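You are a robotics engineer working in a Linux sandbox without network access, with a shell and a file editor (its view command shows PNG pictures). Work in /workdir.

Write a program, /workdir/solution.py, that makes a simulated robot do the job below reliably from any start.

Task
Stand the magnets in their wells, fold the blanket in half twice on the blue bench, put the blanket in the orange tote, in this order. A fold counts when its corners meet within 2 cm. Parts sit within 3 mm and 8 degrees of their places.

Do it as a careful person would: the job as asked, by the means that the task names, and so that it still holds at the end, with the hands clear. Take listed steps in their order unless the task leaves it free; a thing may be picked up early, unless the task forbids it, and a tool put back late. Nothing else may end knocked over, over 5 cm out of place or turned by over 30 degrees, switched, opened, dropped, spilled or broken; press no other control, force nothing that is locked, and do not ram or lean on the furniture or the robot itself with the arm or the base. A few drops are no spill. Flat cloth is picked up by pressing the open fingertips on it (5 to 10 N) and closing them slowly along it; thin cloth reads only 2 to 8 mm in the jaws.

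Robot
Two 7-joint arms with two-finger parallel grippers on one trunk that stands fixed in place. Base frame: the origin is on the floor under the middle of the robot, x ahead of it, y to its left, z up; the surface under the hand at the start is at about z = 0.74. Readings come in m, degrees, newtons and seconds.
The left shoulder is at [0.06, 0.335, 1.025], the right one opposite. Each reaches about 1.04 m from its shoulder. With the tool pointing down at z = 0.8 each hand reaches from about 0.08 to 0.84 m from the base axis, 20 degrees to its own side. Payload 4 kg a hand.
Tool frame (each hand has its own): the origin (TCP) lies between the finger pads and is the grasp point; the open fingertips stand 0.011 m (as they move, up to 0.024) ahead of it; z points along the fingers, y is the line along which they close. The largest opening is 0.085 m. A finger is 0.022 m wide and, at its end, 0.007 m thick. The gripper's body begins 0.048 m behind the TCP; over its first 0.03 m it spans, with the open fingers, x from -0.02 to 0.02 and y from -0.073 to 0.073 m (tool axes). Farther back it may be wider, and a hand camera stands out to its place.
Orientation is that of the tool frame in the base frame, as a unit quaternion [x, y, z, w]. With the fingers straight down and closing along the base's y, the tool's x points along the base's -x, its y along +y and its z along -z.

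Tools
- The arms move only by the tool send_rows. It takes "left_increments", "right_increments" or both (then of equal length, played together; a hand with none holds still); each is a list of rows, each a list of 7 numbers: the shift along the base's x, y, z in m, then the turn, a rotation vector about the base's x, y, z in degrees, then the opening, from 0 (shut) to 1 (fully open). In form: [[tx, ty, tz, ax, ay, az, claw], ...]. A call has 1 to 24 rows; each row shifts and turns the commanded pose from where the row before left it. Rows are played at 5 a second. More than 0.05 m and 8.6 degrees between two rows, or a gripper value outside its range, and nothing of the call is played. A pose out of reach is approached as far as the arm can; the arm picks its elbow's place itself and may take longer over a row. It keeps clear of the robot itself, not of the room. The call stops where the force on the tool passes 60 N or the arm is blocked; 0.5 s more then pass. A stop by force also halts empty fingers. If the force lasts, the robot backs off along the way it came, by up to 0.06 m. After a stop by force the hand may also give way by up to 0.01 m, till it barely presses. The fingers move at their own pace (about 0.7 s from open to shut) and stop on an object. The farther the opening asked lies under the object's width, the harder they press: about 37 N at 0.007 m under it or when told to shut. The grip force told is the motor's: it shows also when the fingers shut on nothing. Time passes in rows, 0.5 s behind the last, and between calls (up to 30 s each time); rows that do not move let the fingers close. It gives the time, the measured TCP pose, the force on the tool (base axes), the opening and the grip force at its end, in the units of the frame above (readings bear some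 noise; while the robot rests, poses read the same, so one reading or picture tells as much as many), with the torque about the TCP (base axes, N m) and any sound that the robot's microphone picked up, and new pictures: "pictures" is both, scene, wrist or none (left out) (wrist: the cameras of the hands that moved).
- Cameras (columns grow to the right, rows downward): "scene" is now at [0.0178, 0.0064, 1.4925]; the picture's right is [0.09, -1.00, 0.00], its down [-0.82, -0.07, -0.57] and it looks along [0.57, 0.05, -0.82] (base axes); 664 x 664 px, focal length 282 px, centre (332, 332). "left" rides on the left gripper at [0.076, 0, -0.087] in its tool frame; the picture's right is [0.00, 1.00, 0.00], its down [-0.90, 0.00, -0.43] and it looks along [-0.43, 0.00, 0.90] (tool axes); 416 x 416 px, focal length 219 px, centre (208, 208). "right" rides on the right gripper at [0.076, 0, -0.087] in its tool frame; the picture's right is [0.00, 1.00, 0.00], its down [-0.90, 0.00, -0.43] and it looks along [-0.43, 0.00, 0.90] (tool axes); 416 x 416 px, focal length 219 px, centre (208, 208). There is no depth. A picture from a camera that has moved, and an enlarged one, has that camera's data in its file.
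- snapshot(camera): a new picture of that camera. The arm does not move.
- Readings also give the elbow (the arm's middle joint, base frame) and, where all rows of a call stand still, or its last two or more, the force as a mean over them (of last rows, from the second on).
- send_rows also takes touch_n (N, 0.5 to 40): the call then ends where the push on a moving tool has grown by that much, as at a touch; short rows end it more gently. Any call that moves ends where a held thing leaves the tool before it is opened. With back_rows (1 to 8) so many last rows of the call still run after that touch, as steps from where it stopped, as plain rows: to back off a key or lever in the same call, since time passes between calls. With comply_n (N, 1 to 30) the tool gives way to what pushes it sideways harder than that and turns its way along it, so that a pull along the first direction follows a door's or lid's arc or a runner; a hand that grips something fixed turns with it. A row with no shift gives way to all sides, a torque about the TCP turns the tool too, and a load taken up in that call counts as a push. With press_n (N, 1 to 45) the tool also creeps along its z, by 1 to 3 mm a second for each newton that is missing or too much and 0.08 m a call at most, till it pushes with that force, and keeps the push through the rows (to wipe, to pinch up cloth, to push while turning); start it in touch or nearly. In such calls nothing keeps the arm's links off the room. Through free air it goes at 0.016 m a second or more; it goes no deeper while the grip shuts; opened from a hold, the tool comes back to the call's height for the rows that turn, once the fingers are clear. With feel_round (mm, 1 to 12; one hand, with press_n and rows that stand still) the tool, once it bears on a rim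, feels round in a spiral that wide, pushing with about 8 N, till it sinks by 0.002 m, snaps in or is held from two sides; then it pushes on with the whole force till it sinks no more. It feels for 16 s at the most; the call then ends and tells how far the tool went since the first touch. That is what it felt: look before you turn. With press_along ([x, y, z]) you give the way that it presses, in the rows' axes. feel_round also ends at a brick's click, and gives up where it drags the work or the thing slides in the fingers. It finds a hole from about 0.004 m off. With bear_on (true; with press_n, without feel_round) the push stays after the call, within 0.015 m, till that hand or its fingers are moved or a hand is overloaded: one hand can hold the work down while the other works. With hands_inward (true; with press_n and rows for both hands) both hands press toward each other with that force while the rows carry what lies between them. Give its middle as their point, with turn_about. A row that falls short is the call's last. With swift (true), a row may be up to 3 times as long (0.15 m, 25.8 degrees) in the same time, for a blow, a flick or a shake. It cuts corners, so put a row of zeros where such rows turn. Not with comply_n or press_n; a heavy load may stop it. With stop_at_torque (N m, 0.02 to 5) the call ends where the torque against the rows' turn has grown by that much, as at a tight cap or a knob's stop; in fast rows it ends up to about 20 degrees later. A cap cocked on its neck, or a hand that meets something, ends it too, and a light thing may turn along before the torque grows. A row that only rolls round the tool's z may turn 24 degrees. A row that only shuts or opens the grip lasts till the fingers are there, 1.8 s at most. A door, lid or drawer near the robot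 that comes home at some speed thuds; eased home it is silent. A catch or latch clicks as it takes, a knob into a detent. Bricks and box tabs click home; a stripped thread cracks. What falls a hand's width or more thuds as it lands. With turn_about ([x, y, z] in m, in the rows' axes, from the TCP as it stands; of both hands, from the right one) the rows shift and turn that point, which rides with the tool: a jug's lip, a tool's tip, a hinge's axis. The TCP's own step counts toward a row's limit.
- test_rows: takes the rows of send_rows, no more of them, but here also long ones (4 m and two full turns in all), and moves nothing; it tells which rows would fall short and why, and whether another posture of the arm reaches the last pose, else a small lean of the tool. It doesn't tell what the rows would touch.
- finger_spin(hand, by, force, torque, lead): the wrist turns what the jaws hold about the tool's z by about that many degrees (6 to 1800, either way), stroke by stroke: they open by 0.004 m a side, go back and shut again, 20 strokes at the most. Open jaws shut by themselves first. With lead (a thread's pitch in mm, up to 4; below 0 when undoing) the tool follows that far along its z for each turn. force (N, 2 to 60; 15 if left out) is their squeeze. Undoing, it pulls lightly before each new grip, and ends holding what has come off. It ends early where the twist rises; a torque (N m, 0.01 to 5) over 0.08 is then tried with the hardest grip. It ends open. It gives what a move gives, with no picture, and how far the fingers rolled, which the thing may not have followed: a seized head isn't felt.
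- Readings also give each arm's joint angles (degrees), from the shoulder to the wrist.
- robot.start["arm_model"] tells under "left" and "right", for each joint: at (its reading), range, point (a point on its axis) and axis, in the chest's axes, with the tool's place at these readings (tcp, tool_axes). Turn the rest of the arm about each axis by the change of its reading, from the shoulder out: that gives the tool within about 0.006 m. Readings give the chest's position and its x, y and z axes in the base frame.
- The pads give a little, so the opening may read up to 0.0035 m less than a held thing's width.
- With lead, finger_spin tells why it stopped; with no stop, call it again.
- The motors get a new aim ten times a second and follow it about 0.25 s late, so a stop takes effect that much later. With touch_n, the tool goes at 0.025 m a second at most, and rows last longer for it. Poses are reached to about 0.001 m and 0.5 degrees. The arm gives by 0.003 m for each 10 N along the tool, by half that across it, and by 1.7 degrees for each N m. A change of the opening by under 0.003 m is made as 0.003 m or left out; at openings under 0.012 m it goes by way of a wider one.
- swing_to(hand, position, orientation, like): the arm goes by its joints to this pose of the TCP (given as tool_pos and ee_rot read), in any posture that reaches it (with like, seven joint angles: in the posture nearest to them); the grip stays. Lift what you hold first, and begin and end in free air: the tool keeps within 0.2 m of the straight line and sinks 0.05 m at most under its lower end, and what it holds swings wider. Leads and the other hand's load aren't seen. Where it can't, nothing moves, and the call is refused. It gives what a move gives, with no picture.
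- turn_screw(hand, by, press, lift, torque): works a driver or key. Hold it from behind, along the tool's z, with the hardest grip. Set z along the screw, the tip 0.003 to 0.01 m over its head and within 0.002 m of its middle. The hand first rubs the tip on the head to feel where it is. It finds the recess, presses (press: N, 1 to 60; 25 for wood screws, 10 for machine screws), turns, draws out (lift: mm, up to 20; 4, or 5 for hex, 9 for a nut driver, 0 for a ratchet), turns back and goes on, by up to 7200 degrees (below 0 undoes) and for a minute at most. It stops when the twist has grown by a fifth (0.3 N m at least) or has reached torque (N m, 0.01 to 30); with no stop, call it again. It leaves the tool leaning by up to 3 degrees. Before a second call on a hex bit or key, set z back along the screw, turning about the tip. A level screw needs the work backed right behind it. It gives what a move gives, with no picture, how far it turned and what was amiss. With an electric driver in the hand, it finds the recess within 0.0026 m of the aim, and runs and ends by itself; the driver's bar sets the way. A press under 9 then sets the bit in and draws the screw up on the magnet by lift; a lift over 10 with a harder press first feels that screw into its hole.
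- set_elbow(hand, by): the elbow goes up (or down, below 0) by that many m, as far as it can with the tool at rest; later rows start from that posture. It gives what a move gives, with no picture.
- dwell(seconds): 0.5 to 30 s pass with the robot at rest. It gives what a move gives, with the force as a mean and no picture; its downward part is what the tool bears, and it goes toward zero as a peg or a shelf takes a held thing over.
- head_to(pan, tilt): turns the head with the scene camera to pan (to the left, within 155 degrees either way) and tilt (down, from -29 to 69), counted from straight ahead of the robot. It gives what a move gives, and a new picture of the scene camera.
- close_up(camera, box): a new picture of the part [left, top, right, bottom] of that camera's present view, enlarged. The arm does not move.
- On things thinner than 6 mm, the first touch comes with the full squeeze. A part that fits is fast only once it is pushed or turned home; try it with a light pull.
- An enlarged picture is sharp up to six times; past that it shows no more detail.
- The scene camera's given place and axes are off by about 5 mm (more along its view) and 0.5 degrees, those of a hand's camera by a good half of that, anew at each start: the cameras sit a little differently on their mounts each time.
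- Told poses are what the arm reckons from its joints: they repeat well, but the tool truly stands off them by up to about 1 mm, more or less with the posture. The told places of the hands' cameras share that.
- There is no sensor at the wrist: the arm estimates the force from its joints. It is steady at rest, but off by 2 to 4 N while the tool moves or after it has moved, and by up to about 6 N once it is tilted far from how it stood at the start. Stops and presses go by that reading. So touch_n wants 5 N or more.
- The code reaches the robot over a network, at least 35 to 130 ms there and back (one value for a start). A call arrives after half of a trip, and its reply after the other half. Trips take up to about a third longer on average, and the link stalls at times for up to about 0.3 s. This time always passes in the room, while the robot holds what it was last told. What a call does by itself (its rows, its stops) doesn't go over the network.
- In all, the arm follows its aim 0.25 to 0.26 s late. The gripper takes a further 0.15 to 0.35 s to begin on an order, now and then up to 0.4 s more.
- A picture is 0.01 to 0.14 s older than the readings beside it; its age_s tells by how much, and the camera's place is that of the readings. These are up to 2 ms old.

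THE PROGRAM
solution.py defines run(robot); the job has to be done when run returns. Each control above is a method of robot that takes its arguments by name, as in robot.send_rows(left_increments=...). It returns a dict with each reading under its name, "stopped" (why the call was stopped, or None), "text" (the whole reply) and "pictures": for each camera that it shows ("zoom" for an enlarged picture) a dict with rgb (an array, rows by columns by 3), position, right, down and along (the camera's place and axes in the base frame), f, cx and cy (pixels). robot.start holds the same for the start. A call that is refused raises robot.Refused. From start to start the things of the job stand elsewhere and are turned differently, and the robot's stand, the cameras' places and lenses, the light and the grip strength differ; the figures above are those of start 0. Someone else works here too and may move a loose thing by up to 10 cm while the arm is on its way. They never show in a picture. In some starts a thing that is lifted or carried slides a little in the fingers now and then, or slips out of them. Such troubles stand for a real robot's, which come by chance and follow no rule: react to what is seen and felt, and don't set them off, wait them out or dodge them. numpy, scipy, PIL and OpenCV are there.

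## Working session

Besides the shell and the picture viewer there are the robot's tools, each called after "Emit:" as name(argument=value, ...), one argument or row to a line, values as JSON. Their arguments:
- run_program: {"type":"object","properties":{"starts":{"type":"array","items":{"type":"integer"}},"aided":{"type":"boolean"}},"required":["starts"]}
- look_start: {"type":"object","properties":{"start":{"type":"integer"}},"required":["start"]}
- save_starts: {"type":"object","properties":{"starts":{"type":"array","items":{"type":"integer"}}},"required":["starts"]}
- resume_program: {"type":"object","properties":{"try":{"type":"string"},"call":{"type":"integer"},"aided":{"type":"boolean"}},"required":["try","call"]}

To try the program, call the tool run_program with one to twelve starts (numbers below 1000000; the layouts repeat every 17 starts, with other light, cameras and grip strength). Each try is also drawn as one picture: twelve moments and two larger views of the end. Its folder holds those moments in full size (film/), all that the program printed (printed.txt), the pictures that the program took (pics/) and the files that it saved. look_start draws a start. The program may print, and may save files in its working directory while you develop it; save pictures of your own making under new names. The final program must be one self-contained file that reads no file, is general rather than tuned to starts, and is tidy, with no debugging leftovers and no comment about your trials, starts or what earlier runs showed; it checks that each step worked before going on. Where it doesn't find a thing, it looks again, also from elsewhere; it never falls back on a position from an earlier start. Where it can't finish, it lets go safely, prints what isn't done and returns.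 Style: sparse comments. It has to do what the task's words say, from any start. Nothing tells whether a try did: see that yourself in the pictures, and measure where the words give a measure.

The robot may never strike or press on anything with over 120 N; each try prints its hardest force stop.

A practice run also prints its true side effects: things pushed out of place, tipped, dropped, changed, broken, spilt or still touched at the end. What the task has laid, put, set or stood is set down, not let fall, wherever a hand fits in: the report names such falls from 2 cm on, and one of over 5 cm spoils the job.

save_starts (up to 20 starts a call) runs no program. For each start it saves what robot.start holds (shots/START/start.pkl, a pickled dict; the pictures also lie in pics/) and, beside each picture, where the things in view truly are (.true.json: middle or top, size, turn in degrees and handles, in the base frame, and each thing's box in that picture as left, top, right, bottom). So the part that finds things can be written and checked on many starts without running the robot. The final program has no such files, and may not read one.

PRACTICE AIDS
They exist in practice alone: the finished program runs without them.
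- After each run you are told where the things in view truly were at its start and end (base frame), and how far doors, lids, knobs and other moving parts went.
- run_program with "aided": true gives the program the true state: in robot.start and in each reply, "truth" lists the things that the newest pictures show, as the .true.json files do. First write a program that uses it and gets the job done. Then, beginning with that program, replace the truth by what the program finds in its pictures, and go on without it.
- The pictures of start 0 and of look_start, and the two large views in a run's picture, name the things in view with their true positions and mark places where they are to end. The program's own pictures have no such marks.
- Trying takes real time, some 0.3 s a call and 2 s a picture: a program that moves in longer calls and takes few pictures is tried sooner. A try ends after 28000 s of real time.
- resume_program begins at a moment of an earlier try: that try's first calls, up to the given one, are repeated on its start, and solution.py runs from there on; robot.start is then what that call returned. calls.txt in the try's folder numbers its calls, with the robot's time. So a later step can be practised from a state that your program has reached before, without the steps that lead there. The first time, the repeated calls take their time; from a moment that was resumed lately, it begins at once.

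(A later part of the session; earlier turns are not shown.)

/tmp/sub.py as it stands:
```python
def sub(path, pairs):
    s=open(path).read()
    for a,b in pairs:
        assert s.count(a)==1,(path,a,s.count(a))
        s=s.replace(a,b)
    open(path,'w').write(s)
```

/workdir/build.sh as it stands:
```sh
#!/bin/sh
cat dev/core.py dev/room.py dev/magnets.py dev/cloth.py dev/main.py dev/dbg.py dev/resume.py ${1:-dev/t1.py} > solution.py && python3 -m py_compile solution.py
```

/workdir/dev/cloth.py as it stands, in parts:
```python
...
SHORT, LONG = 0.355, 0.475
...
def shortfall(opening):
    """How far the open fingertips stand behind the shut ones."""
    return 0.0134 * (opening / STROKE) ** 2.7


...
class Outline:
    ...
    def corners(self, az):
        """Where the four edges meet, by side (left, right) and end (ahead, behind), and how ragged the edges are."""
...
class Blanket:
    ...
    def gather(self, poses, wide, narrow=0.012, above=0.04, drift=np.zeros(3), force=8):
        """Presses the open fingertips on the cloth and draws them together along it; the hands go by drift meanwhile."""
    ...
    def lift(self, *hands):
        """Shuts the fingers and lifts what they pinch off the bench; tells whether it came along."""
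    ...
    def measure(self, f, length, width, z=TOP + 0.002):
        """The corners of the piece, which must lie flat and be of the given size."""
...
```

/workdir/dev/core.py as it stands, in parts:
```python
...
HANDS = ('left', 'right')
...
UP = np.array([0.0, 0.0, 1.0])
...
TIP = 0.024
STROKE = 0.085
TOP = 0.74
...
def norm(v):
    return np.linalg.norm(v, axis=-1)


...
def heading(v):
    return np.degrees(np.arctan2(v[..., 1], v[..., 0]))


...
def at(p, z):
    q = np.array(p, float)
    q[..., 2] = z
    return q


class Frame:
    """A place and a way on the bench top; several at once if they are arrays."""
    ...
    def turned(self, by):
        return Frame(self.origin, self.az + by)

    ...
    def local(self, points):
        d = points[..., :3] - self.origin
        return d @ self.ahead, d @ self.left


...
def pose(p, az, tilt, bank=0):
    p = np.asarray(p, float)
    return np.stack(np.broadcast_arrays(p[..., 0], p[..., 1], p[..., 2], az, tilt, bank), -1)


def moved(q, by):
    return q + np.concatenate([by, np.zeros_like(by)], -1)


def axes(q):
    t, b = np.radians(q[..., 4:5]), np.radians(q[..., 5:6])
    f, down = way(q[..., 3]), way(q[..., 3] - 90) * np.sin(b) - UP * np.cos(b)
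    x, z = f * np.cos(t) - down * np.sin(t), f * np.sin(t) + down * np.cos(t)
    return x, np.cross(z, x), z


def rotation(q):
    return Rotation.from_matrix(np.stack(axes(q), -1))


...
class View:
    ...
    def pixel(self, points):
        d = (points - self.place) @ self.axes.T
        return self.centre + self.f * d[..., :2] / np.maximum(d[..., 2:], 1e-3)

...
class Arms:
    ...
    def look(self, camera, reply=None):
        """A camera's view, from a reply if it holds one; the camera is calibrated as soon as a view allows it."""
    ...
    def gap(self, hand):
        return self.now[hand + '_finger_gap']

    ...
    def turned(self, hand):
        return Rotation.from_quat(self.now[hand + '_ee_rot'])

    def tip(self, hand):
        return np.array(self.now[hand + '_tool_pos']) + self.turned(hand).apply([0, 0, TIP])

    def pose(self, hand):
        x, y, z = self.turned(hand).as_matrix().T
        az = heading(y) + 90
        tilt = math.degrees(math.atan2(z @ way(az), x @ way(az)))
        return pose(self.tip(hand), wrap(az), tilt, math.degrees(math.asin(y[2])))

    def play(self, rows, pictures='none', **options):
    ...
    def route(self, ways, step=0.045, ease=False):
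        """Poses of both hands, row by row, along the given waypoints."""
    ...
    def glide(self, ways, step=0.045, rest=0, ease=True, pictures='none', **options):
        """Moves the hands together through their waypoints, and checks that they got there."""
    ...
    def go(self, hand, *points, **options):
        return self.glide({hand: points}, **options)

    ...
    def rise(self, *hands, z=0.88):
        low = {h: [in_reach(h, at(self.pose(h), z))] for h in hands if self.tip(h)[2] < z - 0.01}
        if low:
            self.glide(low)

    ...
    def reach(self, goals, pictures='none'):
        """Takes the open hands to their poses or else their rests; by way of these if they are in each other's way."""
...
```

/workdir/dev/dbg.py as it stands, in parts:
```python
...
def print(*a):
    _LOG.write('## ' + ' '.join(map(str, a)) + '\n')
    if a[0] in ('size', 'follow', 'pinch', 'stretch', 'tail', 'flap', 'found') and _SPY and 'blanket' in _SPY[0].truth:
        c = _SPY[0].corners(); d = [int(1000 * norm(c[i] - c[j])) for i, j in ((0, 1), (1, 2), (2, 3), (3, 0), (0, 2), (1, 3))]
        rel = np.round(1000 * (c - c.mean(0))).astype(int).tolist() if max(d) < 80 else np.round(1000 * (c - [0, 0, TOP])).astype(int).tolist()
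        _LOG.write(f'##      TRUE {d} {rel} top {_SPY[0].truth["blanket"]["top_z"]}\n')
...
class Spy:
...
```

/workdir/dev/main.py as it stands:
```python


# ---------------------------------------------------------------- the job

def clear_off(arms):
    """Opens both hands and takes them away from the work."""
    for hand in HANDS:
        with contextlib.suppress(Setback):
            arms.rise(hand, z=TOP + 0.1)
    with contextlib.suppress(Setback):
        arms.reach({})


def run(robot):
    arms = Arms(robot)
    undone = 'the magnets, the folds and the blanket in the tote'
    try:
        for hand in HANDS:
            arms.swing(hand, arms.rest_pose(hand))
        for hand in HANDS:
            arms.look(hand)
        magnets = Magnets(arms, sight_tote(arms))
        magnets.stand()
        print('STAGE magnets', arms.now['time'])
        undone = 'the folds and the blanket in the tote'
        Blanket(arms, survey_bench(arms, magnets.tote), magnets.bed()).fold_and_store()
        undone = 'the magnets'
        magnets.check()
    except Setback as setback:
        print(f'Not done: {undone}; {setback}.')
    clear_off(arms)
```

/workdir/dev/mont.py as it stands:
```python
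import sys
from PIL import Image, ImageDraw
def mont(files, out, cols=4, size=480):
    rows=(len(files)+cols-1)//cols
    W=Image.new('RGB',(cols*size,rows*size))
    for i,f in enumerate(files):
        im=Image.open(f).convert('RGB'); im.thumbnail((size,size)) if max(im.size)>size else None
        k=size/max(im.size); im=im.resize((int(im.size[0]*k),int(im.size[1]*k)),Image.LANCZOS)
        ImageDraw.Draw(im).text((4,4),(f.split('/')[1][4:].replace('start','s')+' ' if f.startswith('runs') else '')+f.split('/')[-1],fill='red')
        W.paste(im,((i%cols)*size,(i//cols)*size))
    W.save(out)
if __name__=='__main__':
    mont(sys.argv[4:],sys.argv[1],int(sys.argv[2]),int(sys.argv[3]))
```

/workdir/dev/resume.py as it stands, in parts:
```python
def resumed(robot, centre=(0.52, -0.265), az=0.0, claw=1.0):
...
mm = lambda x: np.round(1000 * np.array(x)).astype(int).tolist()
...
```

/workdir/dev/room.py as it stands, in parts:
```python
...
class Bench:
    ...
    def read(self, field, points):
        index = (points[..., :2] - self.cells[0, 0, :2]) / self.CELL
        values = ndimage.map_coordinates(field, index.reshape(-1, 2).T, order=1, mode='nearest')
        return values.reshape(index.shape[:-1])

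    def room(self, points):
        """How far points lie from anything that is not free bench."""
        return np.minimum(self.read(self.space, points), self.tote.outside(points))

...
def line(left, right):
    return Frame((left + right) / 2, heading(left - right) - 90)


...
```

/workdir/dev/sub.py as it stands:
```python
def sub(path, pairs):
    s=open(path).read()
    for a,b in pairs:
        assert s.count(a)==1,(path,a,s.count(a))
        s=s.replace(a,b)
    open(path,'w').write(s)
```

```bash
cd /workdir && cat dev/magnets.py; cat dev/t29.py; cat dev/off.py; head -40 dev/chk3.py
```

```text
# ---------------------------------------------------------------- the magnets

KNOB, KNOB_LEVEL, WELL, WELL_DEPTH, WELL_LEVEL = 0.011, 0.029, 0.017, 0.01, 0.011
CARRY = 0.047


def knobs(view, level=KNOB_LEVEL):
    return [p for p in view.patches(view.deep_blue(), TOP + level) if 0.65 * KNOB < p.radius < 1.6 * KNOB]


def wells(view):
    red = view.r - (view.g + view.b) / 2
    floors = (view.r > 1.2 * view.g) & (red > 15) & (red > 0.45 * ndimage.maximum_filter(red, 7))
    return [p for p in view.patches(floors, TOP + WELL_LEVEL) if 0.75 * WELL < p.radius < 1.2 * WELL and p.roundness > 0.75]


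def apart(a, b):
    return norm((a - b)[..., :2])


def nearest(patches, point):
    best = min(patches, key=lambda p: apart(p.middle, point), default=None)
    if best is None or apart(best.middle, point) > 0.02:
        raise Setback('a magnet or a well is not where it was seen')
    return best


def lying_way(knob):
    """The way from the stem to the knob of a magnet that lies on its side."""
    spread = knob.points - knob.middle
    along, across = np.linalg.svd(spread, full_matrices=False)[2][:2]
    return along * np.sign((spread @ along) @ (spread @ across) ** 2)


def gripping(point, az, tilt, foot):
    """The pose in which the fingertips hold the knob of a magnet that stands at a point."""
    q = pose(at(point, TOP + foot + KNOB_LEVEL), az, tilt)
    return moved(q, 0.011 * axes(q)[2])


def peering(point, az, tilt):
    """A pose from which the hand's camera looks steeply down on a point, past the fingers."""
    q = pose(at(point, TOP + 0.075), az, np.minimum(tilt, 30))
    x, _, z = axes(q)
    slant = np.radians(np.clip(0, q[..., 4:5] - 20, q[..., 4:5] + 8))
    return moved(q, at(0.111 * z - 0.076 * x, 0) - 0.15 * np.tan(slant) * way(q[..., 3]))


class Magnets:
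    def __init__(self, arms, tote):
        self.arms, self.tote = arms, tote
        self.seats = []

    def loose(self, view):
        """The magnets in view that have not been stood in a well."""
        return [p.middle for p in knobs(view) if self.tote.outside(p.middle) < 0.25
                and all(apart(p.middle, self.tote(*seat)) > 0.01 for seat in self.seats)]

    def survey(self):
        """The loose magnets and the empty wells."""
        self.tote, view = survey_tote(self.arms, self.tote)
        seen = [p.middle for p in knobs(view, FLOOR + KNOB_LEVEL)]
        self.seats = [seat for seat in self.seats if any(apart(p, self.tote(*seat)) < 0.006 for p in seen)]
        print('survey', len(self.seats), np.array(self.loose(view)).ravel(), len(wells(view)))
        return self.loose(view), [p.middle for p in wells(view) if self.tote.outside(p.middle) < -WELL]

    def search(self):
        """Looks for loose magnets all round the tote."""
        for ahead, left in ((0.2, 0), (-0.25, 0), (0, -0.25), (0, 0.3), (0.25, -0.2), (0.25, 0.3)):
            view = self.arms.overlook(Frame(self.tote(ahead, left), self.tote.az).box(0.3, 0.3))
            loose = [p for p in self.loose(view) if self.tote.outside(p) > 0]
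            if loose:
                return loose
        return []

    def foot(self, magnet):
        return FLOOR * (self.tote.outside(magnet) < 0)

    def effort(self, hand, q):
        idle = OTHER[hand]
        return (strain(hand, q) + straightness(hand, q) + (wrap(q[..., 3] - outward(hand, q)) / 250) ** 2
                + 5 * (clearance({hand: q, idle: self.arms.rest_pose(idle)}) < 0.08))

    def plan(self, magnet, well, others):
        """The hand, its tilt, and its headings at the magnet and at the well."""
        tote, tilts = self.tote, np.arange(-25, 41, 5)
        picks = gripping(magnet, (tote.az + np.arange(0, 360, 15))[:, None], tilts, 0)
        drops = gripping(well, (tote.az + np.arange(0, 360, 90))[:, None], tilts, FLOOR)
        x, y, z = (a[..., None, :] for a in axes(picks))
        edges = np.array(list(itertools.product((-0.011, 0, 0.011), (-0.028, -0.018, 0.018, 0.028), (0, 0.02))))
        fingers = picks[..., None, :3] + edges[:, :1] * x + edges[:, 1:2] * y - edges[:, 2:] * z
        divider = abs(tote.local(fingers)[0] - tote.divider(tote.local(well)[0])) + np.maximum(tote.outside(fingers), 0)
        room = np.min([abs(tote.outside(fingers)), divider, *(apart(fingers, p) - KNOB for p in others)], 0).min(-1)
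        plans = []
        for h in HANDS:
            pick_cost, drop_cost = (self.effort(h, q) + strain(h, peering(p, q[..., 3], tilts))
                                    for q, p in ((picks, magnet), (drops, well)))
            pick_cost += (np.maximum(0.012 - room, 0) / 0.008) ** 2
            drop_cost[1::2] += 0.15
            cost = pick_cost.min(0) + drop_cost.min(0) + (tilts / 45) ** 2
            i = cost.argmin()
            plans.append((cost[i], h, tilts[i], picks[pick_cost[:, i].argmin(), i, 3], drops[drop_cost[:, i].argmin(), i, 3]))
        print('plan', min(plans))
        return min(plans)[1:]

    def calibrate(self, hand):
        for spot in (self.tote(0.1, 0.25), self.tote(0.05), self.tote(0, 0.2), self.tote(0.3, 0.2)):
            if hand not in self.arms.shift:
                self.arms.view_at(hand, easiest(hand, at(spot, TOP + 0.1) - 0.03 * way(outward(hand, spot)), tilts=(0, 70))[0])

    def carry(self, hand, *points, **options):
        self.arms.go(hand, *points, **options)
        if not self.arms.holds(hand):
            raise Setback('the magnet slipped out')

    def grasp(self, hand, q):
        """Comes down round the knob and grips it."""
        arms = self.arms
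        arms.go(hand, moved(q, 0.045 * UP), moved(q, 0.028 * UP))
        arms.go(hand, q, step=0.005, ease=False, touch_n=8)
        if arms.tip(hand)[2] > q[2] + 0.011:
            raise Setback('something is in the way of the fingers')
        arms.grip([hand], 0)
        print('miss', q[:3] - arms.tip(hand), arms.gap(hand))
        if not KNOB < arms.gap(hand) < 2.4 * KNOB:
            raise Setback('missed the magnet')

    def lower(self, hand, q):
        """Comes down toward a pose until the magnet bears on something; gives the height that is left."""
        self.carry(hand, moved(q, -0.008 * UP), step=0.0025, ease=False, touch_n=7)
        return self.arms.tip(hand)[2] - q[2]

    def bring(self, hand, q, up=0.02):
        """Carries the magnet over the tote's rim, and down to just above a pose."""
        here = self.arms.pose(hand)
        z = max(here[2], q[2] + CARRY - FLOOR)
        self.carry(hand, moved(here, (z - here[2]) * UP), moved(q, (z - q[2]) * UP), step=0.035)
        self.carry(hand, moved(q, up * UP), step=0.005, ease=False, touch_n=8)

    def set_upright(self, hand, view, magnet):
        """Lays a tipped magnet out on the tote's floor, where there is room to turn it onto its base."""
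        arms, foot = self.arms, self.foot(magnet)
        knob = nearest(knobs(view, foot + KNOB), magnet)
        axis = lying_way(knob)
        flips, tilts = np.array([0, 180])[:, None, None], np.arange(0, 31, 10)[:, None]
        ways = self.tote.az + np.arange(0, 360, 15)
        spots = self.tote(0, 0, FLOOR) + 0.06 * way(ways)
        start = pose(at(knob.middle + 0.004 * axis, TOP + foot + 0.004), heading(axis) + flips, tilts)
        start[..., 2] += KNOB * np.sin(np.radians(tilts))
        rest = pose(spots, ways + flips, tilts)
        rest[..., 2] = start[..., 2] - foot + FLOOR
        under, over = pose(spots + 0.006 * UP, ways, -25), pose(spots + 0.03 * UP, ways, 55)
        cost = sum(self.effort(hand, q) for q in (start, rest, under, over)) + (tilts / 30) ** 2
        i, j, k = np.unravel_index(cost.argmin(), cost.shape)
        print('upright', cost.min(), knob.middle, axis, start[i, j, 0], rest[i, j, k])
        arms.claw[hand] = 0.04 / STROKE
        self.grasp(hand, start[i, j, 0])
        self.bring(hand, rest[i, j, k], 0.008)
        self.lower(hand, rest[i, j, k])
        arms.grip([hand], 0.04)
        arms.rise(hand, z=TOP + 0.06)
        knob = nearest(knobs(arms.view_from(hand, peering(spots[k], ways[k], 0), rest=2), FLOOR + KNOB), spots[k])
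        axis = lying_way(knob)
        self.grasp(hand, pose(at(knob.middle + 0.002 * axis, under[k, 2]), heading(axis), -25))
        self.bring(hand, over[k], 0.014)
        self.lower(hand, over[k])
        arms.grip([hand], 0.045)

    def insert(self, hand, q):
        """Lowers the held magnet into a well, trying round the aim if it lands on the rim."""
        self.bring(hand, q, WELL_DEPTH + 0.005)
        for offset in (np.zeros(3), *0.0017 * way(q[3] + np.array([0, 180, 60, 240, 120, 300]))):
            if offset.any():
                self.carry(hand, moved(self.arms.pose(hand), 0.004 * UP), moved(q, offset + (WELL_DEPTH + 0.005) * UP))
            height = self.lower(hand, moved(q, offset))
            print('height', height, q[:3] - self.arms.tip(hand))
            if height < 0.7 * WELL_DEPTH:
                return
        raise Setback('the magnet did not go into its well')

    def move(self, magnet, well, others):
        """Looks closely at the well and at the magnet, and brings the one into the other."""
        arms, foot = self.arms, self.foot(magnet)
        hand, tilt, pick_az, drop_az = self.plan(magnet, well, others)
        self.calibrate(hand)
        arms.reach({hand: moved(peering(well, drop_az, tilt), 0.04 * UP)})
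        arms.claw[hand] = (0.031 if foot else 0.036) / STROKE
        grip = None
        try:
            if well is not magnet:
                well = nearest(wells(arms.view_from(hand, peering(well, drop_az, tilt), rest=2)), well).middle
            view = arms.view_from(hand, peering(magnet, pick_az, tilt), rest=2)
            knob = nearest(knobs(view, foot + KNOB_LEVEL), magnet)
            print('knob', knob.middle, knob.radius, knob.roundness, 'well', well)
            if knob.roundness < 0.84:
                return self.set_upright(hand, view, knob.middle)
            q = gripping(knob.middle, pick_az, tilt, foot)
            self.grasp(hand, q)
            grip = arms.pose(hand)
            ahead = (q - grip)[:3] @ way(pick_az)
            if well is magnet:
                grip = pose(self.tote(0, 0, grip[2] - TOP), pick_az, tilt)
                raise Setback('a magnet covers the last well')
            self.insert(hand, gripping(well - ahead * way(drop_az), drop_az, tilt, FLOOR + grip[2] - q[2]))
            self.seats.append(self.tote.local(well))
        except Setback as setback:
            print('setback', setback)
            if arms.holds(hand):
                grip = pose(self.tote(0, 0, 0.03), *arms.pose(hand)[3:]) if grip is None else grip
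                self.bring(hand, grip, 0.012)
                self.lower(hand, moved(grip, -0.015 * UP))
        finally:
            arms.grip([hand], max(0.031, arms.gap(hand)))
            arms.rise(hand, z=TOP + 0.08)

    def stand(self):
        """Stands magnets in the wells until all are full."""
        for _ in range(20):
            loose, empty = self.survey()
            empty = empty or [p for p in loose if self.tote.outside(p) < 0]
            if self.seats and not empty:
                return
            loose = loose or self.search()
            if not loose or not empty:
                break
            magnet = min(loose, key=self.tote.outside)
            others = [p for p in loose if p is not magnet] + [self.tote(*seat) for seat in self.seats]
            with contextlib.suppress(Setback):
                self.move(magnet, max(empty, key=lambda p: apart(p, magnet)), others)
        raise Setback('not every well has its magnet')

    def check(self):
        count = len(self.seats)
        self.survey()
        if len(self.seats) < count:
            raise Setback('a magnet has left its well')

    def bed(self):
        """Where along the tote the middle of its large compartment lies."""
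        wells = np.mean(self.seats, 0)[0]
        return (self.tote.divider(wells) - math.copysign(self.tote.length / 2, wells)) / 2

def run(robot):
    robot = Spy(robot)
    try:
        arms, bench = resumed(robot)
        b = Blanket(arms, bench, 0.0275)
        arms.reach({}, 'both')
        c = robot.corners(); mid = c.mean(0)
        def pts(far):
            cs = sorted(c, key=lambda p: p[0])[2:] if far else sorted(c, key=lambda p: p[0])[:2]
            cs = sorted(cs, key=lambda p: -p[1])
            out = {}
            for h, p in zip(HANDS, cs):
                inward = unit(np.sign(at(mid - p, 0)))
                az = heading(inward) + 180 * far
                tilt = (20 if h == 'left' else 35) if far else 0
                q = pose(at(p, TOP) + 0.031 * inward, az, tilt)
                out[h] = moved(q, 0.011 * at(axes(q)[0], 0))
            return out
        def report(name, t0):
            print('RESULT', name, round(arms.now['time'] - t0, 1), [(arms.gap(h), arms.now[h + '_grasp_force']) for h in HANDS])
        for name, far in (('B', 0), ('B', 1), ('B', 2)):
            g = pts(far) if far < 2 else b.layout.astride(Frame(at(mid, TOP), 0.0), SHORT)[0]
            arms.reach({h: moved(q, 0.07 * UP) for h, q in g.items()})
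            b.gather(g, 0.044); t0 = arms.now['time']
            if name == 'A':
                arms.play({h: [[0, 0, 0.003, 0, 0, 0, arms.claw[h]]] for h in HANDS})
                arms.grip(HANDS, 0)
            else:
                for h in HANDS: arms.claw[h] = 0
                arms.play({h: [[0, 0, 0.007, 0, 0, 0, 0.012 / STROKE], [0] * 6 + [0.012 / STROKE], [0] * 7, [0] * 7] for h in HANDS})
            report(name, t0)
            b.lift(*HANDS); report(name + ' lifted', t0)
            arms.grip(HANDS, 0.05); arms.rise(*HANDS, z=0.82)
    except Exception:
        print(_tb.format_exc())
import sys, json, time, pickle, glob
exec(''.join(open(f'/workdir/dev/{f}.py').read() for f in ('core','room','magnets','cloth')))
from PIL import Image
np.set_printoptions(precision=4,suppress=True,linewidth=200,legacy='1.25')
def start(s): return pickle.load(open(f'/workdir/shots/{s}/start.pkl','rb'))
def truth(s,cam='scene'):
    d=json.load(open(f'/workdir/shots/{s}/pics/000_{cam}.true.json')); return d if isinstance(d,list) else d['things']
def load(png):
    d=json.load(open(png[:-4]+'.json')); d['rgb']=np.array(Image.open(png).convert('RGB')); return d
def balanced(p): return View(p, View(p).white_balance())
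def tool_of(p, hand='right'):
    S=start(0); q=S['pictures'][hand]; R0=Rotation.from_quat(S[hand+'_ee_rot']).as_matrix()
    A0=np.array([q['right'],q['down'],q['along']]); A=np.array([p['right'],p['down'],p['along']])
    R=A.T@A0@R0; off=R0.T@(np.array(q['position'])-S[hand+'_tool_pos'])
    return np.array(p['position'])-R@off, Rotation.from_matrix(R)
def calibrated(run, hand='right'):
    fs=sorted(glob.glob(f'{run}/pics/*_{hand}.png'))[1:]
    gain=View(load(fs[0])).white_balance(); sh=[]
    for f in fs:
        p=load(f); x=View(p).mount_error(*tool_of(p,hand),0.0852)
        if x is not None: sh.append(x)
    return fs,gain,np.array(sh)
exec(open('/workdir/dev/off.py').read()); exec(open('/workdir/dev/resume.py').read())
np.set_printoptions(precision=3,suppress=True,linewidth=200,legacy='1.25')
class R: start={}
def setup(s):
    T={t['name']:t for t in truth(s%17)}['tote']
    arms,bench=resumed(R,T['centre'][:2],wrap(T['yaw']+90.0)); return arms,bench
if __name__=='__main__':
  for f,s in (('062_start0/pics/084_left',0),('062_start0/pics/101_left',0),('062_start15/pics/064_left',15),('060_start15/pics/084_left',15),('060_start2/pics/077_left',2)):
    arms,bench=setup(s); b=Blanket(arms,bench,0.0275); print('==',f)
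    o=Outline(balanced(load('runs/'+f+'.png')),bench,bench.tote(0,0.4))
    print('hidden',(~o.view.unscreened(o.rim)).mean())
    try: print(b.flat_corners(o))
    except Setback as e: print(e)
    for bl,*hem in o.hems():
        t=time.time(); p=b.layout.plan_spread(*hem); print('  blemish',bl,'cost',p[0],'%.1fs'%(time.time()-t), bench.tote.local(p[3].mean(0)))
  for s in (2,3,4,15,1,7,9):
    arms,bench=setup(s); tote=bench.tote
    for name,pts in (('tote',tote.shifted(0,RIM).box(0.42,0.3)),('heap',Frame(tote(0.03,0.42),tote.az).box(0.4,0.4)),('rough',Frame(tote(0,0.4),tote.az).box(SHORT+.06,LONG+.06)),('sheet',Frame(tote(0.06,0.33),tote.az).box(LONG+.06,SHORT+.06)),('half',Frame(tote(-0.06,0.33),tote.az).box(LONG/2+.08,SHORT+.08)),('packet',Frame(tote(-0.06,0.27),tote.az).box(LONG/2+.08,SHORT/2+.08))):
        t=time.time(); o={h:sightings(h,pts) for h in HANDS}; h=min(o,key=lambda h:o[h][1].min()); q=o[h][0][o[h][1].argmin()]
        x,y,z=axes(q); rays=pts-(q[:3]+0.076*x-0.111*z); d=rays@(0.9*z-0.43*x); a,b_=screened(rays@y/d,rays@(-0.9*x-0.43*z)/d)
        print(s,name,h,'cost %.1f'%o[h][1].min(),'up %.2f'%(q[2]-TOP),'back %.2f'%apart(q[:3],pts.mean(0)),'turn %d tilt %d'%(wrap(q[3]-outward(h,pts.mean(0))),q[4]),'strain %.1f'%strain(h,q),'out %.2f shade %.2f/%d'%(a.max(),b_.max(),(b_>0).sum()),'%.2fs'%(time.time()-t))
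```

```bash
cd /workdir && cat >> dev/resume.py <<'EOF'

def zoom(robot, arms, point, size=0.16):
    view = View(robot.snapshot(camera='scene')['pictures']['scene']) if not hasattr(arms, 'sv') else arms.sv
    arms.sv = view
    px = view.pixel(point); r = view.f * size / norm(point - view.place)
    robot.close_up(camera='scene', box=[int(px[0] - r), int(px[1] - r), int(px[0] + r), int(px[1] + r)])
EOF
cat > dev/t32.py <<'EOF'

def scoop(point, az, tilt, bank, opening):
    q = pose(point, az, tilt, bank)
    x, y, z = axes(q)
    return moved(q, shortfall(opening) * z - (opening / 2 + 0.007) * y + 0.011 * abs(x[..., 2:]) * UP)

def slide(arms, poses, openings, step=0.012):
    """like glide with changing opening for the right hand"""
    track = arms.route(poses, step)
    rows = {}
    for h, q in track.items():
        turn = Rotation.concatenate([arms.turned(h), rotation(q[1:])])
        place = q[:, :3] - turn.apply([0, 0, TIP])
        steps = np.c_[np.diff(place, axis=0), (turn[1:] * turn[:-1].inv()).as_rotvec(degrees=True)]
        claw = np.linspace(arms.claw[h], openings.get(h, arms.claw[h] * STROKE) / STROKE, len(steps) + 1)[1:]
        arms.claw[h] = float(claw[-1])
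        rows[h] = np.c_[steps, claw]
    print('room', arms.room(track).min())
    return arms.play(rows)

def run(robot):
    robot = Spy(robot)
    try:
        arms, bench = resumed(robot, (0.62, -0.065))
        b = Blanket(arms, bench, 0.0275)
        arms.reach({}, 'both')
        mid = robot.corners().mean(0) + [0.115, 0, 0]
        (Kl, Pl), (K, P) = b.measure(Frame(at(mid, TOP), 0.0), LONG / 2, SHORT)
        e = Frame(K, heading(K - P)); L = norm(K - P)
        A, B = 'left', 'right'
        bank, wide = -50, 0.05
        grip = pose(e(-0.016, 0.012), e.az - 90, 0)
        arms.reach({A: moved(grip, 0.07 * UP)})
        b.gather({A: grip}, 0.056, 0.012, drift=-0.022 * e.ahead)
        print('lift', b.lift(A))
        home = pose(at(arms.tip(A), TOP + 0.006), e.az - 90, 0)
        hinge = line(at(home[:3], TOP) - 0.17 * e.ahead, at(home[:3], TOP) + 0.17 * e.left)
        d = hinge.local(home[:3])[0]
        up = lambda a: moved(home, abs(d) * np.sin(np.radians(a)) * UP - d * (1 - np.cos(np.radians(a))) * hinge.ahead)
        arms.go(A, up(25), up(45), step=0.02)
        print('c', mm(robot.corners()))
        entry = -0.135
        start = scoop(e(entry, -0.012, 0.001), e.az, 10, bank, wide)
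        arms.claw[B] = wide / STROKE
        arms.go(B, moved(start, 0.1 * UP), moved(start, 0.03 * UP))
        zoom(robot, arms, e(-0.1, 0.03, 0.03)); arms.look(B); arms.look(A)
        arms.go(B, start, scoop(e(entry, 0.028, 0.001), e.az, 10, bank, wide), step=0.012)
        zoom(robot, arms, e(-0.1, 0.03, 0.03)); arms.look(B)
        slide(arms, {A: [up(30)], B: [scoop(e(entry - 0.04, 0.026, 0.002), e.az, 10, bank, 0.025)]}, {B: 0.025})
        zoom(robot, arms, e(-0.1, 0.03, 0.03)); arms.look(B)
        slide(arms, {A: [up(10)], B: [scoop(e(0.02 - L, 0.022, 0.002), e.az, 10, bank, 0.02)]}, {B: 0.02})
        zoom(robot, arms, e(-0.1, 0.03, 0.03)); arms.look(B)
        print('c', mm(robot.corners()))
        slide(arms, {B: [scoop(e(0.02 - L, 0.022, 0.002), e.az, 10, bank, 0.0)]}, {B: 0.0}, 0.003)
        arms.grip([B], 0); arms.look(B)
        print('held', arms.gap(A), arms.gap(B), mm(robot.corners()), mm(arms.tip(B)), mm(arms.tip(A)))
        arms.glide({h: [moved(arms.pose(h), 0.05 * UP)] for h in HANDS}, step=0.02)
        zoom(robot, arms, e(-0.1, 0.03, 0.03)); arms.look(B); arms.look(A)
        print('held', arms.gap(A), arms.gap(B), mm(robot.corners()), mm(arms.tip(B)), mm(arms.tip(A)))
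    except Exception:
        print(_tb.format_exc())
EOF
./build.sh dev/t32.py; sed -n 55,66p runs/068_start53/calls.txt
```

```text
55 159.7 s send_rows
56 163.7 s send_rows
57 166.3 s send_rows
58 170.9 s send_rows
59 175.9 s send_rows
60 177.1 s send_rows
61 179.6 s send_rows
62 183.4 s send_rows
63 187.7 s send_rows
64 189.7 s send_rows
65 191.1 s send_rows
66 194.5 s send_rows
```

Emit:
resume_program(
  try="068_start53",
  call=62,
  aided=true,
)

```text
start 53: the program ran to its end; ended at 220 s after 26 calls; force stops 1, the hardest at 65 N; side effects: spark blanket is still touched; picture: runs/069_start53/film.png
truly, at the start (base frame, m): magnet middle [0.494, -0.23, 0.757], turned -92.0 degrees; magnet middle [0.55, -0.253, 0.757], turned 2.0 degrees; magnet middle [0.622, -0.236, 0.757], turned -80.0 degrees; magnet middle [0.886, -0.148, 0.757], turned -121.0 degrees; magnet middle [0.778, -0.253, 0.757], turned -119.0 degrees; blanket middle [0.64, 0.321, 0.765], its own corners [[0.501, 0.353, 0.741], [0.606, 0.287, 0.741], [0.72, 0.382, 0.741], [0.679, 0.27, 0.756]], 19% lying open; blue bench top [0.725, 0.434, 0.74], turned 90.0 degrees; orange tote top [0.648, -0.065, 0.744], turned -90.0 degrees; small wire spool middle [0.55, -0.428, 0.769], turned -90.0 degrees; tote middle [0.62, -0.065, 0.756], turned -90.0 degrees; spool washer middle [0.66, -0.385, 0.745], turned -90.0 degrees; brake disc middle [0.66, -0.46, 0.745], turned -90.0 degrees
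truly, at the end (base frame, m): magnet middle [0.494, -0.23, 0.757], turned -92.0 degrees; magnet middle [0.622, -0.236, 0.757], turned -80.0 degrees; magnet middle [0.886, -0.148, 0.757], turned -121.0 degrees; magnet middle [0.778, -0.253, 0.757], turned -119.0 degrees; blanket middle [0.564, 0.273, 0.763], its own corners [[0.46, 0.449, 0.741], [0.484, 0.094, 0.741], [0.482, 0.091, 0.742], [0.455, 0.44, 0.741]], 42% lying open; blue bench top [0.725, 0.434, 0.74], turned 90.0 degrees; tote middle [0.545, -0.023, 0.756], turned -87.0 degrees
```

```bash
cd /workdir; cut -c1-330 runs/069_start53/log.txt | grep -v '^     > \(  \|pict\)' | tail -70; ls runs/069_start53/pics | grep png
```

```text
## rough [(476.4, 'left', 7.5), (1.4, 'right', 0.0)]
[1] send_rows reach t=187.6 real=7 scene+left | l [0.4344 0.6653 1.0588] F[0.8, -1.8, -1.4] gap 0.0849 g0.0 q[-32   8  12  97  -4  51   4]
     c [[0.445, 0.477, 0.741], [0.434, 0.12, 0.741], [0.433, 0.114, 0.741], [0.441, 0.468, 0.741]] open 0.51 top 0.754
[2] send_rows reach<view_at<overlook<inspect<measure t=190.7 real=11 left | l [0.5137 0.2967 1.066 ] F[1.3, 0.5, -2.4] gap 0.0849 g0.3 q[-3 15 -9 82  2 77 -1]
## shift left None [0.9942 1.     0.9782]
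## size [-4.1824 -3.2032] [-5.8446  3.5606] [2.6042 1.1586 0.8901 1.08  ] [0.6726 0.4626 0.4394 0.4698 0.6651 0.1135 0.4308 0.1114]
##      TRUE [357, 6, 354, 9, 363, 348] [[445, 477, 1], [434, 120, 1], [433, 114, 1], [441, 468, 1]] top 0.754
[3] send_rows reach t=194.4 real=16  | l [0.6495 0.1266 0.8098] F[-0.1, -1.7, -1.7] gap 0.0849 g0.1 q[  8  56 -25  61  23  67  57]
[4] send_rows gather t=195.9 real=19  | l [0.6481 0.1248 0.7422] F[1.3, -1.3, 1.1] gap 0.0559 g0.0 q[  9  61 -24  63  24  60  56]
[5] send_rows gather t=197.3 real=25  | l [0.6493 0.1247 0.7375] F[0.7, -1.0, 7.9] gap 0.0568 g2.2 q[  9  62 -23  63  24  60  56]
[6] send_rows gather t=199.3 real=39  | l [0.6299 0.1241 0.7417] F[3.4, 0.3, 5.6] gap 0.012 g1.3 q[  9  59 -23  69  24  57  54]
     c [[0.449, 0.471, 0.741], [0.444, 0.114, 0.741], [0.443, 0.108, 0.741], [0.445, 0.462, 0.741]] open 0.49 top 0.763
## pinch [(0.012, 5.6)]
##      TRUE [357, 6, 354, 9, 363, 348] [[449, 471, 1], [444, 114, 1], [443, 108, 1], [445, 462, 1]] top 0.763
[7] send_rows lift t=201.8 real=57  | l [0.6272 0.1251 0.7612] F[1.5, -1.8, -2.1] gap 0.0039 g29.5 q[  8  57 -24  69  23  59  55]
     c [[0.45, 0.471, 0.741], [0.444, 0.114, 0.741], [0.443, 0.107, 0.741], [0.445, 0.462, 0.741]] open 0.48 top 0.783
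## lifted [(0.0039, 29.5)]
## lift True
[8] send_rows  t=203.8 real=71  | l [0.602  0.1501 0.8324] F[1.3, -0.9, -1.9] gap 0.0039 g30.0 q[  5  48 -26  73  21  63  57]
     c [[0.45, 0.47, 0.741], [0.455, 0.113, 0.741], [0.455, 0.106, 0.741], [0.446, 0.461, 0.741]] open 0.44 top 0.854
## c [[450, 470, 741], [455, 113, 741], [455, 106, 741], [446, 461, 741]]
[9] send_rows  t=207.4 real=90  | r [0.5298 0.1239 0.7954] F[2.1, 0.0, 3.0] gap 0.0504 g0.0 q[ -6  67 -53 103 -29  -4  15]
     c [[0.45, 0.47, 0.741], [0.456, 0.113, 0.741], [0.455, 0.106, 0.741], [0.446, 0.461, 0.741]] open 0.44 top 0.853
[10] snapshot zoom t=None real=92 scene
[11] close_up zoom t=None real=94 zoom
     > 7.63 times; it has an f, cx and cy of its own
[12] snapshot look t=None real=96 right
[13] snapshot look t=None real=97 left
[14] send_rows  t=210.3 real=110  | r [0.5377 0.1574 0.7813] F[0.6, -10.1, 28.8] gap 0.0499 g0.1 q[  2  66 -48  98 -32  -3  13]
     c [[0.45, 0.47, 0.741], [0.464, 0.115, 0.741], [0.465, 0.107, 0.748], [0.446, 0.461, 0.741]] open 0.43 top 0.854
[15] close_up zoom t=None real=112 zoom
     > 7.63 times; it has an f, cx and cy of its own
     c [[0.45, 0.47, 0.741], [0.464, 0.115, 0.741], [0.465, 0.107, 0.747], [0.446, 0.461, 0.741]] open 0.43 top 0.854
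[16] snapshot look t=None real=113 right
     c [[0.45, 0.47, 0.741], [0.464, 0.115, 0.741], [0.465, 0.107, 0.748], [0.446, 0.461, 0.741]] open 0.43 top 0.854
## room 0.003004709084619653
[17] send_rows slide t=212.0 real=122  | l [0.6156 0.1367 0.8064] F[0.3, -0.5, 0.5] gap 0.0039 g29.7 q[  7  52 -25  71  22  62  56] | r [0.5047 0.1561 0.7757] F[18.4, 0.7, 52.3] gap 0.0196 g0.1 q[ -2  71 -56 105 -27 -13  15]
     c [[0.45, 0.47, 0.741], [0.454, 0.113, 0.741], [0.454, 0.106, 0.741], [0.446, 0.461, 0.741]] open 0.46 top 0.828
[18] close_up zoom t=None real=123 zoom
     > 7.63 times; it has an f, cx and cy of its own
[19] snapshot look t=None real=125 right
## room 0.028294834130076538
[20] send_rows slide t=213.4 real=131  | l [0.6191 0.1333 0.7931] F[1.5, -2.4, -2.3] gap 0.0039 g29.8 q[  7  53 -25  70  22  61  56] | r [0.4859 0.1531 0.7721] F[1.2, 1.9, 2.7] gap 0.0147 g0.0 q[ -1  70 -55 107 -28 -14  14]
     > stopped in row 4 (right hand): the force on the tool passed its limit at 65 N (the readings are from after the stop); the commanded pose is now the measured one
     c [[0.45, 0.47, 0.741], [0.451, 0.113, 0.741], [0.451, 0.106, 0.741], [0.446, 0.461, 0.741]] open 0.46 top 0.815
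[21] close_up zoom t=None real=132 zoom
     > 7.63 times; it has an f, cx and cy of its own
[22] snapshot look t=None real=133 right
## c [[450, 470, 741], [451, 113, 741], [451, 106, 741], [446, 461, 741]]
## room 0.03065972661112061
[23] send_rows slide t=217.3 real=148  | r [0.4632 0.1403 0.7673] F[15.5, 5.8, 29.7] gap 0.0 g24.1 q[ -5  74 -59 113 -23 -22  13]
[24] send_rows grip t=218.1 real=151  | r [0.4632 0.1402 0.7673] F[15.2, 5.6, 29.5] gap 0.0 g23.6 q[ -4  74 -59 113 -24 -22  13]
[25] snapshot look t=None real=152 right
## held 0.0039 0.0 [[450, 470, 741], [451, 113, 741], [451, 106, 741], [446, 461, 741]] [463, 140, 767] [619, 133, 794]
[26] send_rows  t=219.9 real=158  | l [0.6196 0.1332 0.8439] F[-0.3, -0.9, -2.7] gap 0.0039 g29.8 q[  7  50 -26  68  21  67  57] | r [0.45   0.138  0.7995] F[3.0, 2.1, 0.6] gap 0.0 g24.4 q[ -5  70 -61 116 -26 -21  11]
     c [[0.46, 0.449, 0.741], [0.484, 0.094, 0.741], [0.482, 0.091, 0.742], [0.455, 0.44, 0.741]] open 0.42 top 0.866
## Traceback (most recent call last):
  File "solution.py", line 1800, in run
    arms.glide({h: [moved(arms.pose(h), 0.05 * UP)] for h in HANDS}, step=0.02)
    ~~~~~~~~~~^^^^^^^^^^^^^^^^^^^^^^^^^^^^^^^^^^^^^^^^^^^^^^^^^^^^^^^^^^^^^^^^^
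  File "solution.py", line 434, in glide
    raise Setback('a hand did not get to its place')
<run_path>.Setback: a hand did not get to its place

085_left.png
085_right.png
087_left.png
087_scene.png
088_left.png
097_scene.png
098_zoom.png
099_right.png
100_left.png
102_zoom.png
103_right.png
105_zoom.png
106_right.png
108_zoom.png
109_right.png
112_right.png
```

```bash
cd /workdir && P=runs/069_start53/pics; python3 dev/mont.py v/a.png 3 520 $P/097_scene.png $P/098_zoom.png $P/099_right.png $P/100_left.png $P/102_zoom.png $P/103_right.png
```

```text
(no output)
```

View /workdir/v/a.png

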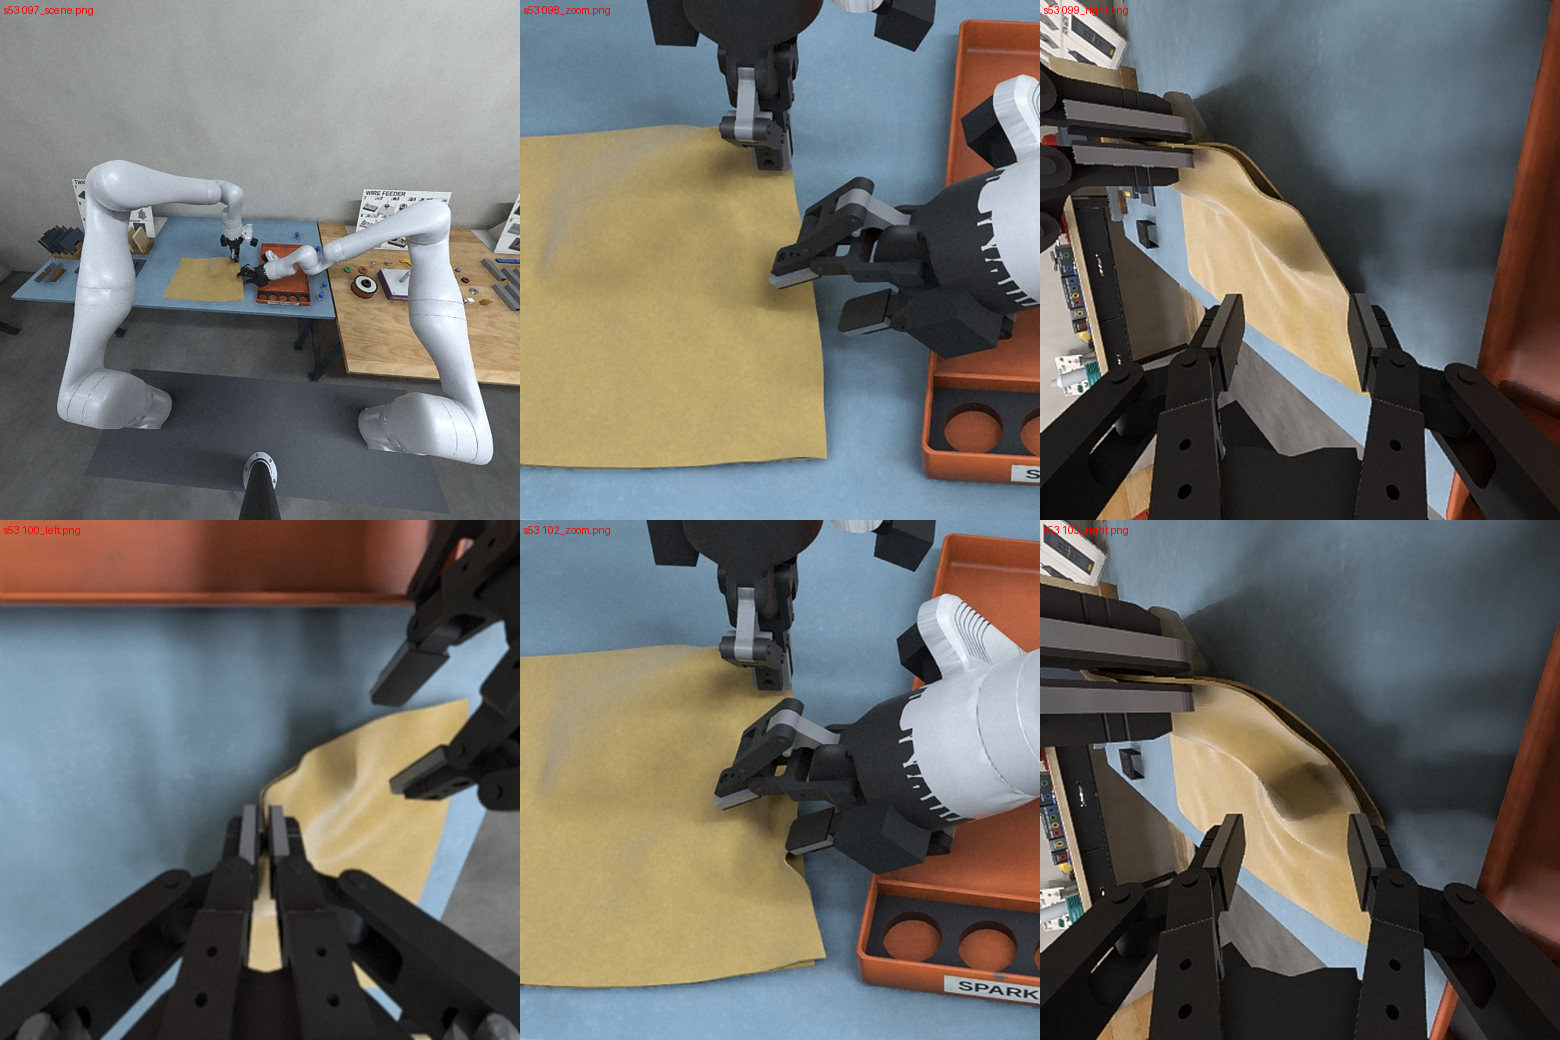

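```bash
cd /workdir && python3 - <<'EOF'
exec(open('dev/sub.py').read())
sub('dev/t32.py', [("""        mid = robot.corners().mean(0) + [0.115, 0, 0]
""", """        q = pose([0.555, 0.44, TOP], -90, 0)
        arms.reach({'left': moved(q, 0.05 * UP)})
        arms.go('left', moved(q, -0.008 * UP))
        press = dict(press_n=6, press_along=[0, 0, -1])
        arms.play({'left': [[0] * 6 + [1]] * 3 + [[0, 0.012, 0, 0, 0, 0, 1]] * 8}, **press)
        arms.rise('left')
        arms.reach({}, 'both')
        mid = robot.corners().mean(0) + [0.115, 0, 0]
"""),
("entry = -0.135", "entry = -0.095"),
("arms.go(A, up(25), up(45), step=0.02)", "arms.go(A, up(25), up(50), step=0.02)"),
("scoop(e(entry, 0.028, 0.001), e.az, 10, bank, wide), step", "scoop(e(entry, 0.038, 0.001), e.az, 10, bank, wide), step"),
("{A: [up(30)], B: [scoop(e(entry - 0.04, 0.026, 0.002)", "{A: [up(40)], B: [scoop(e(entry - 0.06, 0.03, 0.006)"),
("{A: [up(10)], B: [scoop(e(0.02 - L, 0.022, 0.002)", "{A: [up(15)], B: [scoop(e(0.028 - L, 0.022, 0.004)"),
("[scoop(e(0.02 - L, 0.022, 0.002), e.az, 10, bank, 0.0)]", "[scoop(e(0.028 - L, 0.022, 0.004), e.az, 10, bank, 0.0)]"),
("grip = pose(e(-0.016, 0.012), e.az - 90, 0)", "grip = pose(e(-0.016, 0.012), e.az + 90, 0)"),
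("home = pose(at(arms.tip(A), TOP + 0.006), e.az - 90, 0)", "home = pose(at(arms.tip(A), TOP + 0.006), e.az + 90, 0)"),
("drift=-0.022 * e.ahead", "drift=-0.026 * e.ahead"),
])
EOF
./build.sh dev/t32.py
```

```text
(no output)
```

Emit:
resume_program(
  try="068_start53",
  call=62,
  aided=true,
)

```text
start 53: the program ran to its end; ended at 224 s after 18 calls; force stops 0; side effects: spark blanket is still touched; picture: runs/070_start53/film.png
truly, at the start (base frame, m): magnet middle [0.494, -0.23, 0.757], turned -92.0 degrees; magnet middle [0.55, -0.253, 0.757], turned 2.0 degrees; magnet middle [0.622, -0.236, 0.757], turned -80.0 degrees; magnet middle [0.886, -0.148, 0.757], turned -121.0 degrees; magnet middle [0.778, -0.253, 0.757], turned -119.0 degrees; blanket middle [0.64, 0.321, 0.765], its own corners [[0.501, 0.353, 0.741], [0.606, 0.287, 0.741], [0.72, 0.382, 0.741], [0.679, 0.27, 0.756]], 19% lying open; blue bench top [0.725, 0.434, 0.74], turned 90.0 degrees; orange tote top [0.648, -0.065, 0.744], turned -90.0 degrees; small wire spool middle [0.55, -0.428, 0.769], turned -90.0 degrees; tote middle [0.62, -0.065, 0.756], turned -90.0 degrees; spool washer middle [0.66, -0.385, 0.745], turned -90.0 degrees; brake disc middle [0.66, -0.46, 0.745], turned -90.0 degrees
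truly, at the end (base frame, m): magnet middle [0.494, -0.23, 0.757], turned -92.0 degrees; magnet middle [0.55, -0.253, 0.757], turned 2.0 degrees; magnet middle [0.622, -0.236, 0.757], turned -80.0 degrees; blanket middle [0.544, 0.387, 0.757], its own corners [[0.453, 0.569, 0.741], [0.432, 0.213, 0.741], [0.431, 0.206, 0.741], [0.447, 0.56, 0.741]], 44% lying open; blue bench top [0.725, 0.434, 0.74], turned 90.0 degrees; orange tote top [0.648, -0.065, 0.744], turned -90.0 degrees; tote middle [0.62, -0.065, 0.756], turned -90.0 degrees
```

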